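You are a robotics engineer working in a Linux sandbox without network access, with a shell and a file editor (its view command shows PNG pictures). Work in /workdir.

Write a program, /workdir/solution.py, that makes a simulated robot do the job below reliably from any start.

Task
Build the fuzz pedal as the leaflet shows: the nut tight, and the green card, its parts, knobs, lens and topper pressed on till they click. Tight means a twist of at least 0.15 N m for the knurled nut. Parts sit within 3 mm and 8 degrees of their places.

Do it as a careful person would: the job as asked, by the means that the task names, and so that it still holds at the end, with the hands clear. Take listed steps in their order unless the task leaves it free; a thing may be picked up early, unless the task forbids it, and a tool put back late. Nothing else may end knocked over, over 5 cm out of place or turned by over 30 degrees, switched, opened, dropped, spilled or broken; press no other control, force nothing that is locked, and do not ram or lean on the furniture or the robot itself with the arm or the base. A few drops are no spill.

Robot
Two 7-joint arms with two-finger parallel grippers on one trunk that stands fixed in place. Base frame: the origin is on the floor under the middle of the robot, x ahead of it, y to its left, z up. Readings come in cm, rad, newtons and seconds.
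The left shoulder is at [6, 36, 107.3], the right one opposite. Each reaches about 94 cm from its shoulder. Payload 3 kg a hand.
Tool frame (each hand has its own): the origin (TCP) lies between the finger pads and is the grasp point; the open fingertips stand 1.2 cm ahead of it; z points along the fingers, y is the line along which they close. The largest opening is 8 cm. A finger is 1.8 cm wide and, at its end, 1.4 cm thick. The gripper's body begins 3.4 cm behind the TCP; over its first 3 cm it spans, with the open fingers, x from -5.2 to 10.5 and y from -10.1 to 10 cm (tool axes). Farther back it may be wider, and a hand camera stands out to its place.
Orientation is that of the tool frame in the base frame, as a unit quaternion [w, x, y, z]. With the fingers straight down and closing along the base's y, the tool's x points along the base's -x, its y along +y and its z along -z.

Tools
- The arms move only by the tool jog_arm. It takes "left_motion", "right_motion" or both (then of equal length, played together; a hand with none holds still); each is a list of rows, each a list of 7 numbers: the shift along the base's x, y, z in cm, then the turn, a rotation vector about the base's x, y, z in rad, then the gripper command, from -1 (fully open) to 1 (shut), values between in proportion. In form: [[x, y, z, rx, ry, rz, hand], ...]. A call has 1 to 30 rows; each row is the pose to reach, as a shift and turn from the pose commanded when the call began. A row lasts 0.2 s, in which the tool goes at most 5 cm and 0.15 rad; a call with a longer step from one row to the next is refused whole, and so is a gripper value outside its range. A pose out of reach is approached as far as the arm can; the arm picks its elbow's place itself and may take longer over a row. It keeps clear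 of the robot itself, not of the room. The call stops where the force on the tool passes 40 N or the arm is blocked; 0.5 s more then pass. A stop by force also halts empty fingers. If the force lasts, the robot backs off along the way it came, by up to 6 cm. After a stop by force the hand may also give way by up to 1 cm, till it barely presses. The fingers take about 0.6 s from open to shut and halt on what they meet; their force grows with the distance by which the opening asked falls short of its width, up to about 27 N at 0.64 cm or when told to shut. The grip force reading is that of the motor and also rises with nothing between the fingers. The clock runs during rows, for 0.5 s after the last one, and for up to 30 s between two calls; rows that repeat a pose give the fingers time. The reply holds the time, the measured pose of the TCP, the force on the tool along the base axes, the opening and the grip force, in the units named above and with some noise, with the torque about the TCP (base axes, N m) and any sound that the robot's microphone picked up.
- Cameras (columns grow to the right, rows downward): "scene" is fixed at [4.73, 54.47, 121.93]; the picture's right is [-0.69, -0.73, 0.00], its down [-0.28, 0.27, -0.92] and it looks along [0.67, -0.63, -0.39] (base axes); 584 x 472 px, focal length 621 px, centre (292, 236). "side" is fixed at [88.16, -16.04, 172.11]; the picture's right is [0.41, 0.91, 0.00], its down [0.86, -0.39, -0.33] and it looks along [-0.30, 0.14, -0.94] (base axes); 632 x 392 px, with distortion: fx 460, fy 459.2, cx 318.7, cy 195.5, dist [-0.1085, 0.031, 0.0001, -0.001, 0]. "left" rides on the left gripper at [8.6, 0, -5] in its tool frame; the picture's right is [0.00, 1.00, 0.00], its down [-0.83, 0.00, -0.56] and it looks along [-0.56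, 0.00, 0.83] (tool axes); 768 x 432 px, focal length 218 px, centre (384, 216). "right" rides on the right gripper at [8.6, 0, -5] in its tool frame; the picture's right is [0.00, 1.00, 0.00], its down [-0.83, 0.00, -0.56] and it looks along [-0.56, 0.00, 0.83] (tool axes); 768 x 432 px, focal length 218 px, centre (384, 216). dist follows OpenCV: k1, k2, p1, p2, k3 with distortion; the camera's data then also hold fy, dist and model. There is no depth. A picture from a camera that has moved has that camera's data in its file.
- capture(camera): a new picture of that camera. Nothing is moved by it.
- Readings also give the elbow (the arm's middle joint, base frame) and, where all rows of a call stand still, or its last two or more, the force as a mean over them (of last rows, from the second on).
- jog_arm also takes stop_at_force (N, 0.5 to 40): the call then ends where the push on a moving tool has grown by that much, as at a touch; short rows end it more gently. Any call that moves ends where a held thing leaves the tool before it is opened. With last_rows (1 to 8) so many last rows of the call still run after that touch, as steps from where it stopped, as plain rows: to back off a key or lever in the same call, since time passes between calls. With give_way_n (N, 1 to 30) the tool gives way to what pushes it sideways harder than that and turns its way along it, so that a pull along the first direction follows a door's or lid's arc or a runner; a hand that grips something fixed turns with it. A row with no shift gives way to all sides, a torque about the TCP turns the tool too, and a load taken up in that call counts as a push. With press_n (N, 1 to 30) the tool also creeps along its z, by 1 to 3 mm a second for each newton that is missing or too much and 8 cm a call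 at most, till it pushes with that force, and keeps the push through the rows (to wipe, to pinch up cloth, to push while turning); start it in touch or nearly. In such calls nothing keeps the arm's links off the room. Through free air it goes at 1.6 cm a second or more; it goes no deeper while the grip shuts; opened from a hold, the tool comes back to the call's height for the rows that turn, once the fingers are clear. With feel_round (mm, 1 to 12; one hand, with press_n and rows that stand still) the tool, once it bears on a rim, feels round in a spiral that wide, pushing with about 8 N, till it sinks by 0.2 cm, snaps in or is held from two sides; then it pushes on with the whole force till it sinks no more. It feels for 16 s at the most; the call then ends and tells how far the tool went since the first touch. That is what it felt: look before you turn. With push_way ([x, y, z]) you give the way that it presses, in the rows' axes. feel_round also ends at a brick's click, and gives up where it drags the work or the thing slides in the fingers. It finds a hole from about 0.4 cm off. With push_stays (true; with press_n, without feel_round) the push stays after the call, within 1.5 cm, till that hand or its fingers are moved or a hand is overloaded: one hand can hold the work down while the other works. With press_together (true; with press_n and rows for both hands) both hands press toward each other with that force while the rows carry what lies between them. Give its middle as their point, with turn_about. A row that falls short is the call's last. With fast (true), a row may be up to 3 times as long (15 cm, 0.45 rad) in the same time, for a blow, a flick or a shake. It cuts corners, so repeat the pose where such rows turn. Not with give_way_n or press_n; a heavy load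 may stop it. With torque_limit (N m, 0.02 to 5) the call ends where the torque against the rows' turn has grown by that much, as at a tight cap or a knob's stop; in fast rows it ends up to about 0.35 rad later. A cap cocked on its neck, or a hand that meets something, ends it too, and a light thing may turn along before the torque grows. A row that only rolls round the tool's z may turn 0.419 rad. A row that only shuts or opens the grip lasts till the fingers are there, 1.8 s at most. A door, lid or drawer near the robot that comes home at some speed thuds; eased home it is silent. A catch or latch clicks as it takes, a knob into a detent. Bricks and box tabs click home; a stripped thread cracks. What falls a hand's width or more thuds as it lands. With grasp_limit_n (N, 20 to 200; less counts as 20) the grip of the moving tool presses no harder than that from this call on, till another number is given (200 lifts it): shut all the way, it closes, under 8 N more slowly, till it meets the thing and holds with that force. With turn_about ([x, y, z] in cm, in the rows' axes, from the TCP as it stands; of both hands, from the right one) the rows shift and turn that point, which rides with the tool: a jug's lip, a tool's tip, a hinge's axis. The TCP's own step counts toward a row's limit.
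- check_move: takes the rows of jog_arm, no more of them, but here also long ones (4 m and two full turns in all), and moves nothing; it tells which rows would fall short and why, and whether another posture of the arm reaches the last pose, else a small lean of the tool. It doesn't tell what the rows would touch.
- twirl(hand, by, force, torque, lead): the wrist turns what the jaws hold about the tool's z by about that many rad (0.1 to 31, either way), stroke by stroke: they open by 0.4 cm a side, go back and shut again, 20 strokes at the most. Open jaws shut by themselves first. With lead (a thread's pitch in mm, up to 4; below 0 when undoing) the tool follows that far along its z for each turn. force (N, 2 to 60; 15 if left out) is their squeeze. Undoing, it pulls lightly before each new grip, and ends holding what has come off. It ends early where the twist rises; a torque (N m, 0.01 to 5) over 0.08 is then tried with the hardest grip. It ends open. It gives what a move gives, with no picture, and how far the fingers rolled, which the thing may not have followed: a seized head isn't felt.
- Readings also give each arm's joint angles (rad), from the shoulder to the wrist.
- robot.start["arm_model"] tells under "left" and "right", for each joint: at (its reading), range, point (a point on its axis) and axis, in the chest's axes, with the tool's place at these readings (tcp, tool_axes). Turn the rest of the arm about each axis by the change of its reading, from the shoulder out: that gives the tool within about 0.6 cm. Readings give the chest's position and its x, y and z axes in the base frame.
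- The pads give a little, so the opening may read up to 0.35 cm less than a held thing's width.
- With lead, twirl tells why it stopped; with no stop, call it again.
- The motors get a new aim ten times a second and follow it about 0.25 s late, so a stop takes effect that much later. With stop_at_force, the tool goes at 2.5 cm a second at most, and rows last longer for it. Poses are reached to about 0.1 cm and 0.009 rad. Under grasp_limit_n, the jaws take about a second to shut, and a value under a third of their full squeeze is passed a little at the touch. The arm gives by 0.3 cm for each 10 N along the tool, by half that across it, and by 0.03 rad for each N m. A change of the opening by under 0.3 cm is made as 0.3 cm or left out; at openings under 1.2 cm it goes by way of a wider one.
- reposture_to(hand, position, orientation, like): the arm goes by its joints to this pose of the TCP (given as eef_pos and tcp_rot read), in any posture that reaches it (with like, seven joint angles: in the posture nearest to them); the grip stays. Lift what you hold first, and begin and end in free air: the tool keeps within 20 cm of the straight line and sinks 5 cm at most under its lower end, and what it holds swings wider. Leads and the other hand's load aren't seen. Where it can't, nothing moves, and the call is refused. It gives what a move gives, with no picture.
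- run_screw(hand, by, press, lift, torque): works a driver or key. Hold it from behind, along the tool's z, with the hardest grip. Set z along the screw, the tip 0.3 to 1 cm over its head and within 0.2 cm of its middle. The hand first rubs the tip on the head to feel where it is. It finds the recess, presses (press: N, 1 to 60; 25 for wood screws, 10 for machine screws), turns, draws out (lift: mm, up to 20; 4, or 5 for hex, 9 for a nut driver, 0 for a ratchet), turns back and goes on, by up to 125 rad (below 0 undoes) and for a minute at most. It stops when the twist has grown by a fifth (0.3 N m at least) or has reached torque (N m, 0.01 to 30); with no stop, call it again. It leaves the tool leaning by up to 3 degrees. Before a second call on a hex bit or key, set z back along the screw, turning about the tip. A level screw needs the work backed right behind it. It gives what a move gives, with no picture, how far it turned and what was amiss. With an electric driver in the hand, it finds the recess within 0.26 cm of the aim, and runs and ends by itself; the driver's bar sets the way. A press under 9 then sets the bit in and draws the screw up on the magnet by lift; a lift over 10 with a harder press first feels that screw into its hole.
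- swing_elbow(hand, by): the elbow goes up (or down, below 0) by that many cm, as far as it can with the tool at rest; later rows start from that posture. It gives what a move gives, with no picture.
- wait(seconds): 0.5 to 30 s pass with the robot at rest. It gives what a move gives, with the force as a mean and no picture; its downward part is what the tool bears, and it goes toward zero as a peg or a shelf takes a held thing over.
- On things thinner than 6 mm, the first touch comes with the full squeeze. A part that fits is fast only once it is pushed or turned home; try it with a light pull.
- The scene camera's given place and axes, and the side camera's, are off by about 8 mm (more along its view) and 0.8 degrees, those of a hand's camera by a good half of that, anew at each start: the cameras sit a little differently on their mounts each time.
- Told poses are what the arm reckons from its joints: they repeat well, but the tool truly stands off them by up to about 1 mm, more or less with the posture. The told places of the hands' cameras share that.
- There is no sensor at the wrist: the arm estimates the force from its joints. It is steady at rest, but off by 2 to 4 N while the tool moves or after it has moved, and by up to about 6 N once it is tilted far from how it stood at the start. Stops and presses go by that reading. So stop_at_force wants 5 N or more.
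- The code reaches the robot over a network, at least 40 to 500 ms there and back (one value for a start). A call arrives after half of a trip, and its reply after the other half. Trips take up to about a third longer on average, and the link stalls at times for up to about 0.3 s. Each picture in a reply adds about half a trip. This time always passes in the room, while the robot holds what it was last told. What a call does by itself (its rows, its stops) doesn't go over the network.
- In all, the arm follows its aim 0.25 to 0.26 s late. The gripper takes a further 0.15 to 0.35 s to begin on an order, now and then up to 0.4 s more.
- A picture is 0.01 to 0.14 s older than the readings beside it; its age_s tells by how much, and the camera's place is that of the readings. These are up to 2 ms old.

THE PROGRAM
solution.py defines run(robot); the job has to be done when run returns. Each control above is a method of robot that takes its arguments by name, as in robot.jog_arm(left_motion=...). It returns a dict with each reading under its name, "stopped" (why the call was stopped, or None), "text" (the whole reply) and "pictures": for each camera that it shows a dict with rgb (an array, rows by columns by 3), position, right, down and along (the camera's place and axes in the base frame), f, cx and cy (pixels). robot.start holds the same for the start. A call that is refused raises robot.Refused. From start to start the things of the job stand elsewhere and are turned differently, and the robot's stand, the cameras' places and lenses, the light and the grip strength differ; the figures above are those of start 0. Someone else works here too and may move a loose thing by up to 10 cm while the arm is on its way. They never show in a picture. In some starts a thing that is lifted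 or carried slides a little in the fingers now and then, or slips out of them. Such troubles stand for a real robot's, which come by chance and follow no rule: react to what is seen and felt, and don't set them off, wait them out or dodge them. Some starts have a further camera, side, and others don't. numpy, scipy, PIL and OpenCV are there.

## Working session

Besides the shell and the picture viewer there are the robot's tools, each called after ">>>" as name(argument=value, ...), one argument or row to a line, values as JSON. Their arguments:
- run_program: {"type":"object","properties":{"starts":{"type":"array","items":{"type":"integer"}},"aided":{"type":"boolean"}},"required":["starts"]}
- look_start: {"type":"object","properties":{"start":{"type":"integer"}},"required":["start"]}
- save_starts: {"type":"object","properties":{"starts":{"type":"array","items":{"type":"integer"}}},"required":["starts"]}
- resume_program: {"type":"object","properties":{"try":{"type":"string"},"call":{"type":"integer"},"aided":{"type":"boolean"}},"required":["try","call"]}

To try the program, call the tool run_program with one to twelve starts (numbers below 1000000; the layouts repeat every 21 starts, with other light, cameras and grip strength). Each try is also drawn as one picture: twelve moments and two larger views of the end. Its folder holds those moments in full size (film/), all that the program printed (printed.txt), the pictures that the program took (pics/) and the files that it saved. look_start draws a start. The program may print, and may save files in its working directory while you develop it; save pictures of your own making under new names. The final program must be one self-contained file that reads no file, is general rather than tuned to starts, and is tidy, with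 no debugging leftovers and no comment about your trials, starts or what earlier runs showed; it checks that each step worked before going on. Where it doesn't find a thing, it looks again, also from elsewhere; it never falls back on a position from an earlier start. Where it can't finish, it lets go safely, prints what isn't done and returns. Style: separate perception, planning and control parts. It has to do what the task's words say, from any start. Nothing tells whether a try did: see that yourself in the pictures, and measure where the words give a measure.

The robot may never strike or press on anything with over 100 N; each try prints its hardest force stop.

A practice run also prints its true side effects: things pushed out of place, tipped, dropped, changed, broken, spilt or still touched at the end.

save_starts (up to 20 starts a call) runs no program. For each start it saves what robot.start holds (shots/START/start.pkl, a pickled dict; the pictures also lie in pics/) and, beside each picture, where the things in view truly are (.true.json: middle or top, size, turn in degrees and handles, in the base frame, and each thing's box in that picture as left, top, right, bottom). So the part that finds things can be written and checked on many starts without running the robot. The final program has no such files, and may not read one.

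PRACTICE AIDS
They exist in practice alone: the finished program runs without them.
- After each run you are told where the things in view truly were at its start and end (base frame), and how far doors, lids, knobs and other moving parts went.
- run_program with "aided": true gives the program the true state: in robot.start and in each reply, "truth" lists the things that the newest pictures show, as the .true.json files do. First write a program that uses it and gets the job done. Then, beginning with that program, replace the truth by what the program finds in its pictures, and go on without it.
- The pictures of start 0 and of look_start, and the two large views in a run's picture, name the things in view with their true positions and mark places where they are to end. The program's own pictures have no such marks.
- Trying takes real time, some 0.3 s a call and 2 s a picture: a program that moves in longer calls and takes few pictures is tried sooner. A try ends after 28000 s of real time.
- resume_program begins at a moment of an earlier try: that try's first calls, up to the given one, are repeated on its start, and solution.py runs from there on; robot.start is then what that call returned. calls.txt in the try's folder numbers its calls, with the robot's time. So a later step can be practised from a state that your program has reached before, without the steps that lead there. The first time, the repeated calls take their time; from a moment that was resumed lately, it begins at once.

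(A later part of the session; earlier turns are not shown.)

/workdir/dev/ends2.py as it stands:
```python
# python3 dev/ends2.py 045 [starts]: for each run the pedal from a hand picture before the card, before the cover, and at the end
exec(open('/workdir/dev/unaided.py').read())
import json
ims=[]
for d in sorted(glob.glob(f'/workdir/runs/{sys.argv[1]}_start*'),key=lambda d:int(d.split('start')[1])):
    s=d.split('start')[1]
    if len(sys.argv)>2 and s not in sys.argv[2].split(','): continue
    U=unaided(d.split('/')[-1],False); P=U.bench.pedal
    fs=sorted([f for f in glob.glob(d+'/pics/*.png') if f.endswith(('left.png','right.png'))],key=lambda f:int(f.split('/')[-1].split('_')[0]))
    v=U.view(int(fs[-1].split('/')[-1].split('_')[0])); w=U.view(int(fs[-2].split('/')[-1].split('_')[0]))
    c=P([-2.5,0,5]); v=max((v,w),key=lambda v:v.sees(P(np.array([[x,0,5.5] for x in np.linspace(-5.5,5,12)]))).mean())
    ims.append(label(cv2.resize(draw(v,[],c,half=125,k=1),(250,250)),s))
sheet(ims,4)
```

>>> run_program(
  starts=[198,199,200,201,202,203],
)

```text
start 198: the program ran to its end; ended at 1516 s after 632 calls; force stops 0; side effects: none; picture: runs/054_start198/film.png
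truly, at the start (base frame, cm): pedal battery middle [75.1, 18.4, 76.8], turned -46.0 degrees; board spacer middle [75.3, 13.4, 75.9], turned -81.0 degrees; board spacer middle [65.9, 27.1, 75.9], turned -120.0 degrees; board spacer middle [65.0, 19.9, 76.9], turned -180.0 degrees; board spacer middle [60.4, 31.3, 75.9], turned -131.0 degrees; pedal cover middle [58.7, 1.4, 77.8], turned 95.0 degrees; switch washer middle [70.0, -28.5, 77.0], turned -90.0 degrees; pedal circuit card middle [64.2, 12.2, 78.8], turned -90.0 degrees; chip middle [53.9, -7.2, 76.4], turned 169.0 degrees; film capacitor middle [76.3, -31.5, 75.6], turned 12.0 degrees; film capacitor middle [58.4, -15.5, 76.6], turned -90.0 degrees; knurled nut middle [66.8, -34.6, 76.4], turned 129.0 degrees; pedal knob middle [54.3, -34.2, 76.7], turned -2.0 degrees; pedal knob middle [64.2, -22.0, 76.7], turned -90.0 degrees; pedal knob middle [53.8, -17.5, 76.7], turned -179.0 degrees; lamp lens middle [72.6, -32.0, 76.5], turned 179.0 degrees
truly, at the end (base frame, cm): pedal battery middle [64.3, -7.0, 77.2], turned -90.0 degrees; board spacer middle [69.9, -9.0, 77.2], turned -80.0 degrees; board spacer middle [58.7, -9.0, 77.2], turned -85.0 degrees; board spacer middle [69.9, -5.0, 77.2], turned 172.0 degrees; board spacer middle [58.7, -5.0, 77.2], turned -134.0 degrees; pedal cover middle [64.3, -7.0, 78.2], turned -90.0 degrees; switch washer middle [60.1, -6.9, 80.1], turned -90.0 degrees; pedal circuit card middle [64.3, -7.0, 80.1], turned -90.0 degrees; chip middle [63.3, -5.5, 78.8], turned -90.0 degrees; film capacitor middle [64.6, -8.7, 79.0], turned 90.0 degrees; film capacitor middle [62.2, -8.7, 79.0], turned -91.0 degrees; knurled nut middle [60.1, -7.0, 80.7], turned 116.0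 degrees; pedal knob middle [66.3, -7.0, 80.9], turned -85.0 degrees; pedal knob middle [68.9, -5.6, 80.9], turned -89.0 degrees; pedal knob middle [68.9, -8.4, 80.9], turned -89.0 degrees; lamp lens middle [63.3, -7.0, 80.6], turned 179.0 degrees
Trying again: stopped in row 5 (left hand): the held thing left the tool; the commanded pose is now the measured one.
The pedal is built.

start 199: the program ran to its end; ended at 2001 s after 884 calls; force stops 0; side effects: none; picture: runs/054_start199/film.png
truly, at the start (base frame, cm): pedal battery middle [68.9, 32.8, 75.9], turned 14.0 degrees; board spacer middle [79.0, 29.1, 75.9], turned -77.0 degrees; board spacer middle [64.3, 29.6, 75.9], turned -163.0 degrees; board spacer middle [72.0, 16.9, 76.9], turned 57.0 degrees; board spacer middle [84.6, 17.2, 76.9], turned 83.0 degrees; pedal cover middle [74.2, 3.8, 77.8], turned -90.0 degrees; switch washer middle [80.0, -28.5, 77.0], turned -90.0 degrees; pedal circuit card middle [74.2, 12.2, 78.8], turned -90.0 degrees; chip middle [84.6, -24.0, 76.4], turned -9.0 degrees; film capacitor middle [76.2, -36.4, 76.4], turned 99.0 degrees; film capacitor middle [63.0, -14.9, 75.7], turned 178.0 degrees; knurled nut middle [82.7, -37.7, 76.4], turned -23.0 degrees; pedal knob middle [61.4, -7.7, 75.9], turned -93.0 degrees; pedal knob middle [70.2, -32.0, 76.7], turned 53.0 degrees; pedal knob middle [61.7, -34.3, 75.9], turned -105.0 degrees; lamp lens middle [62.5, -24.7, 75.5], turned 86.0 degrees
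truly, at the end (base frame, cm): pedal battery middle [74.3, -6.9, 77.2], turned -89.0 degrees; board spacer middle [68.7, -9.0, 77.2], turned -79.0 degrees; board spacer middle [68.7, -5.0, 77.2], turned -162.0 degrees; board spacer middle [79.9, -9.0, 77.2], turned 84.0 degrees; board spacer middle [79.9, -5.0, 77.2], turned 84.0 degrees; pedal cover middle [74.3, -6.9, 78.2], turned -90.0 degrees; switch washer middle [70.1, -6.9, 80.1], turned -87.0 degrees; pedal circuit card middle [74.3, -7.0, 80.1], turned -90.0 degrees; chip middle [73.3, -5.5, 78.8], turned -90.0 degrees; film capacitor middle [74.6, -8.7, 79.0], turned 90.0 degrees; film capacitor middle [72.2, -8.7, 79.0], turned 90.0 degrees; knurled nut middle [70.1, -7.0, 80.7], turned -42.0 degrees; pedal knob middle [78.9, -8.4, 80.9], turned -90.0 degrees; pedal knob middle [78.9, -5.6, 80.9], turned -90.0 degrees; pedal knob middle [76.3, -7.0, 80.9], turned -90.0 degrees; lamp lens middle [73.3, -7.0, 80.6], turned 84.0 degrees
Trying again: there is no room to take the chip.
Trying again: the fingers met something beside the chip.
The pedal is built.

start 200: the program ran to its end; ended at 1457 s after 651 calls; force stops 0; side effects: none; picture: runs/054_start200/film.png
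truly, at the start (base frame, cm): pedal battery middle [56.0, 28.1, 76.9], turned -17.0 degrees; board spacer middle [61.3, 32.4, 75.9], turned 119.0 degrees; board spacer middle [44.2, 19.3, 76.9], turned -149.0 degrees; board spacer middle [61.2, 21.6, 76.9], turned 64.0 degrees; board spacer middle [52.3, 36.1, 75.9], turned 30.0 degrees; pedal cover middle [54.2, 8.8, 77.8], turned -90.0 degrees; switch washer middle [60.0, -23.5, 77.0], turned -90.0 degrees; pedal circuit card middle [54.2, 17.2, 78.8], turned -90.0 degrees; chip middle [55.9, -26.7, 76.4], turned 77.0 degrees; film capacitor middle [42.5, -24.4, 75.4], turned 46.0 degrees; film capacitor middle [46.8, -32.3, 76.4], turned -96.0 degrees; knurled nut middle [62.3, -33.1, 76.4], turned 1.0 degrees; pedal knob middle [64.3, -26.1, 76.7], turned 104.0 degrees; pedal knob middle [54.2, -17.0, 76.7], turned -90.0 degrees; pedal knob middle [57.7, -33.7, 76.7], turned -62.0 degrees; lamp lens middle [51.3, -30.8, 76.5], turned 12.0 degrees
truly, at the end (base frame, cm): pedal battery middle [54.3, -2.0, 77.2], turned -91.0 degrees; board spacer middle [48.7, 0.0, 77.2], turned 121.0 degrees; board spacer middle [59.9, 0.0, 77.2], turned 93.0 degrees; board spacer middle [48.7, -4.0, 77.2], turned 28.0 degrees; pedal cover middle [54.3, -2.0, 78.2], turned -91.0 degrees; switch washer middle [50.1, -2.0, 80.1], turned -89.0 degrees; pedal circuit card middle [54.3, -2.0, 80.1], turned -90.0 degrees; chip middle [53.3, -0.5, 78.8], turned -90.0 degrees; film capacitor middle [54.6, -3.7, 79.0], turned -90.0 degrees; film capacitor middle [52.2, -3.7, 79.0], turned -90.0 degrees; knurled nut middle [50.1, -2.0, 80.7], turned -17.0 degrees; pedal knob middle [58.9, -0.6, 80.9], turned -90.0 degrees; pedal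 knob middle [58.9, -3.4, 80.9], turned -89.0 degrees; pedal knob middle [56.3, -2.0, 80.9], turned -89.0 degrees; lamp lens middle [53.3, -2.0, 80.6], turned 12.0 degrees; switch topper middle [50.1, -2.0, 82.0], turned 92.0 degrees
Trying again: the fingers missed the spacer.
The pedal is built.

start 201: the program ran to its end; ended at 1686 s after 746 calls; force stops 0; side effects: none; picture: runs/054_start201/film.png
truly, at the start (base frame, cm): pedal battery middle [59.9, 44.7, 75.9], turned 23.0 degrees; board spacer middle [59.3, 26.8, 76.9], turned 146.0 degrees; board spacer middle [68.5, 37.5, 76.9], turned -74.0 degrees; board spacer middle [72.0, 32.2, 76.9], turned 170.0 degrees; board spacer middle [82.2, 28.7, 75.9], turned 55.0 degrees; pedal cover middle [69.2, 18.8, 77.8], turned -90.0 degrees; switch washer middle [75.0, -13.5, 77.0], turned -90.0 degrees; pedal circuit card middle [69.2, 27.2, 78.8], turned -90.0 degrees; chip middle [59.0, -1.9, 76.4], turned -48.0 degrees; film capacitor middle [81.5, -5.8, 75.9], turned 18.0 degrees; film capacitor middle [59.4, -9.4, 76.4], turned -1.0 degrees; knurled nut middle [71.9, -19.6, 76.4], turned -149.0 degrees; pedal knob middle [62.8, -23.4, 76.7], turned -115.0 degrees; pedal knob middle [63.8, -19.4, 76.7], turned 80.0 degrees; pedal knob middle [63.4, -7.0, 76.7], turned -90.0 degrees; lamp lens middle [57.5, 6.4, 75.5], turned -83.0 degrees
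truly, at the end (base frame, cm): pedal battery middle [69.2, 8.0, 77.2], turned -90.0 degrees; board spacer middle [74.8, 6.0, 77.2], turned 146.0 degrees; board spacer middle [63.7, 9.9, 77.2], turned -29.0 degrees; board spacer middle [74.8, 10.0, 77.2], turned -172.0 degrees; board spacer middle [63.6, 5.9, 77.2], turned 56.0 degrees; pedal cover middle [69.2, 8.0, 78.2], turned -90.0 degrees; switch washer middle [65.0, 8.0, 80.1], turned -88.0 degrees; pedal circuit card middle [69.3, 7.9, 80.1], turned -90.0 degrees; chip middle [68.3, 9.4, 78.8], turned -90.0 degrees; film capacitor middle [69.6, 6.2, 79.0], turned 90.0 degrees; film capacitor middle [67.2, 6.2, 79.0], turned -90.0 degrees; knurled nut middle [65.1, 7.9, 80.7], turned -166.0 degrees; pedal knob middle [71.3, 7.9, 80.9], turned -91.0 degrees; pedal knob middle [73.9, 9.4, 80.9], turned -90.0 degrees; pedal knob middle [73.9, 6.6, 80.9], turned -90.0 degrees; lamp lens middle [68.3, 7.9, 80.6], turned -83.0 degrees
Trying again: the fingers met something beside the red capacitor.
The pedal is built.

start 202: the program ran to its end; ended at 1402 s after 663 calls; force stops 0; side effects: none; picture: runs/054_start202/film.png
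truly, at the start (base frame, cm): pedal battery middle [65.6, 27.7, 76.3], turned 76.0 degrees; board spacer middle [70.3, 16.9, 76.9], turned 28.0 degrees; board spacer middle [82.7, 22.9, 75.9], turned 24.0 degrees; board spacer middle [71.0, 26.9, 75.9], turned -111.0 degrees; board spacer middle [76.8, 25.4, 76.9], turned -10.0 degrees; pedal cover middle [69.2, 3.8, 77.8], turned -90.0 degrees; switch washer middle [75.0, -28.5, 77.0], turned -90.0 degrees; pedal circuit card middle [69.2, 12.2, 78.8], turned -90.0 degrees; chip middle [66.4, -32.3, 76.4], turned 46.0 degrees; film capacitor middle [79.0, -34.3, 76.4], turned -78.0 degrees; film capacitor middle [56.6, -9.8, 75.6], turned 128.0 degrees; knurled nut middle [72.8, -39.1, 76.4], turned 176.0 degrees; pedal knob middle [67.6, -37.7, 76.7], turned -98.0 degrees; pedal knob middle [57.8, -31.8, 75.9], turned -92.0 degrees; pedal knob middle [61.1, -37.6, 76.7], turned -45.0 degrees; lamp lens middle [57.8, -27.0, 75.5], turned -5.0 degrees
truly, at the end (base frame, cm): pedal battery middle [69.3, -6.9, 77.2], turned -90.0 degrees; board spacer middle [63.7, -5.0, 77.2], turned -111.0 degrees; board spacer middle [63.7, -9.0, 77.2], turned -11.0 degrees; pedal cover middle [69.2, -7.0, 78.2], turned -90.0 degrees; switch washer middle [65.1, -7.1, 80.1], turned 23.0 degrees; pedal circuit card middle [69.3, -7.0, 80.1], turned -90.0 degrees; chip middle [68.3, -5.5, 78.8], turned -91.0 degrees; film capacitor middle [69.6, -8.7, 79.0], turned -90.0 degrees; film capacitor middle [67.2, -8.7, 79.0], turned 90.0 degrees; knurled nut middle [65.1, -7.0, 80.7], turned 161.0 degrees; pedal knob middle [73.9, -5.6, 80.9], turned -90.0 degrees; pedal knob middle [73.9, -8.4, 80.9], turned -90.0 degrees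; pedal knob middle [71.3, -7.0, 80.9], turned -90.0 degrees; lamp lens middle [68.3, -7.0, 80.6], turned -5.0 degrees; switch topper middle [65.1, -7.0, 82.0], turned -91.0 degrees
Trying again: stopped in row 14 (right hand): the held thing left the tool; the commanded pose is now the measured one.
The pedal is built.

start 203: the program ran to its end; ended at 1746 s after 836 calls; force stops 0; side effects: none; picture: runs/054_start203/film.png
truly, at the start (base frame, cm): pedal battery middle [52.7, 34.5, 75.9], turned -135.0 degrees; board spacer middle [63.0, 23.0, 75.9], turned -171.0 degrees; board spacer middle [58.4, 21.3, 76.9], turned 161.0 degrees; board spacer middle [40.9, 31.9, 75.9], turned -157.0 degrees; board spacer middle [58.3, 12.8, 76.9], turned 25.0 degrees; pedal cover middle [49.2, 8.8, 77.8], turned -90.0 degrees; switch washer middle [55.0, -23.5, 77.0], turned -90.0 degrees; pedal circuit card middle [49.2, 17.2, 78.8], turned -90.0 degrees; chip middle [55.4, -10.5, 77.0], turned -90.0 degrees; film capacitor middle [54.2, -32.4, 76.4], turned -26.0 degrees; film capacitor middle [38.1, -12.3, 76.0], turned 165.0 degrees; knurled nut middle [49.2, -32.4, 76.4], turned 124.0 degrees; pedal knob middle [55.0, -17.0, 76.7], turned -90.0 degrees; pedal knob middle [37.5, -25.6, 75.7], turned 179.0 degrees; pedal knob middle [37.4, -21.4, 75.7], turned -6.0 degrees; lamp lens middle [36.9, -29.8, 75.6], turned 76.0 degrees
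truly, at the end (base frame, cm): board spacer middle [43.7, -4.1, 77.2], turned -170.0 degrees; pedal cover middle [49.2, -2.0, 78.2], turned -90.0 degrees; switch washer middle [45.1, -2.1, 80.1], turned -90.0 degrees; pedal circuit card middle [49.3, -2.1, 80.1], turned -90.0 degrees; chip middle [48.3, -0.6, 78.8], turned -90.0 degrees; film capacitor middle [49.6, -3.8, 79.0], turned -90.0 degrees; film capacitor middle [47.2, -3.8, 79.0], turned -90.0 degrees; knurled nut middle [45.1, -2.1, 80.7], turned 106.0 degrees; pedal knob middle [53.9, -3.5, 80.9], turned -90.0 degrees; pedal knob middle [51.3, -2.1, 80.9], turned -90.0 degrees; pedal knob middle [53.9, -0.7, 80.9], turned -90.0 degrees; lamp lens middle [48.3, -2.1, 80.6], turned -154.0 degrees; switch topper middle [45.1, -2.1, 82.0], turned -113.0 degrees; parcel middle [69.2, 67.0, 78.5], turned -90.0 degrees; label cassette middle [72.0, 47.0, 77.4], turned -90.0 degrees; letter middle [71.8, -50.0, 75.2], turned -178.0 degrees
The pedal is built.
```

```bash
cd /workdir; python3 dev/ends2.py 054; md5sum solution.py keep/solution_052.py runs/054_start198/solution.py; grep -nE "open\(|pickle|truth|TODO|debug" solution.py; grep -n "print(" solution.py | cut -c1-110
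```

```text
116ad154dc7fe3d0469202670788fea0  solution.py
116ad154dc7fe3d0469202670788fea0  keep/solution_052.py
116ad154dc7fe3d0469202670788fea0  runs/054_start198/solution.py
1051:def read_print(pose, views):
2299:        print("Something came loose: pressing the parts again.")
2333:                print(f"Trying again: {mishap}.")
2361:        print("The pedal is built.")
2363:        print(f"Stopped: {problem}. Not done: {', '.join(seat.kind.name for seat in SEATS[done:])}.")
```

View /workdir/tmp/a.png

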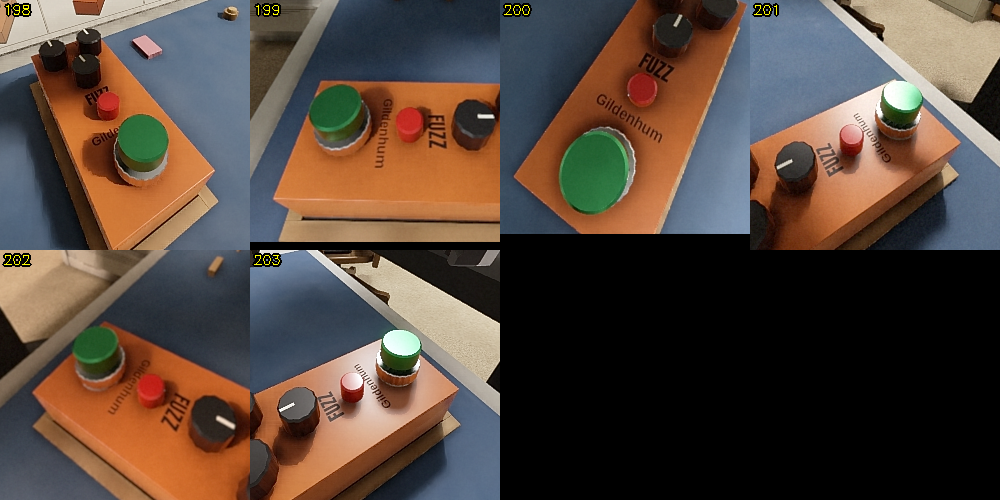

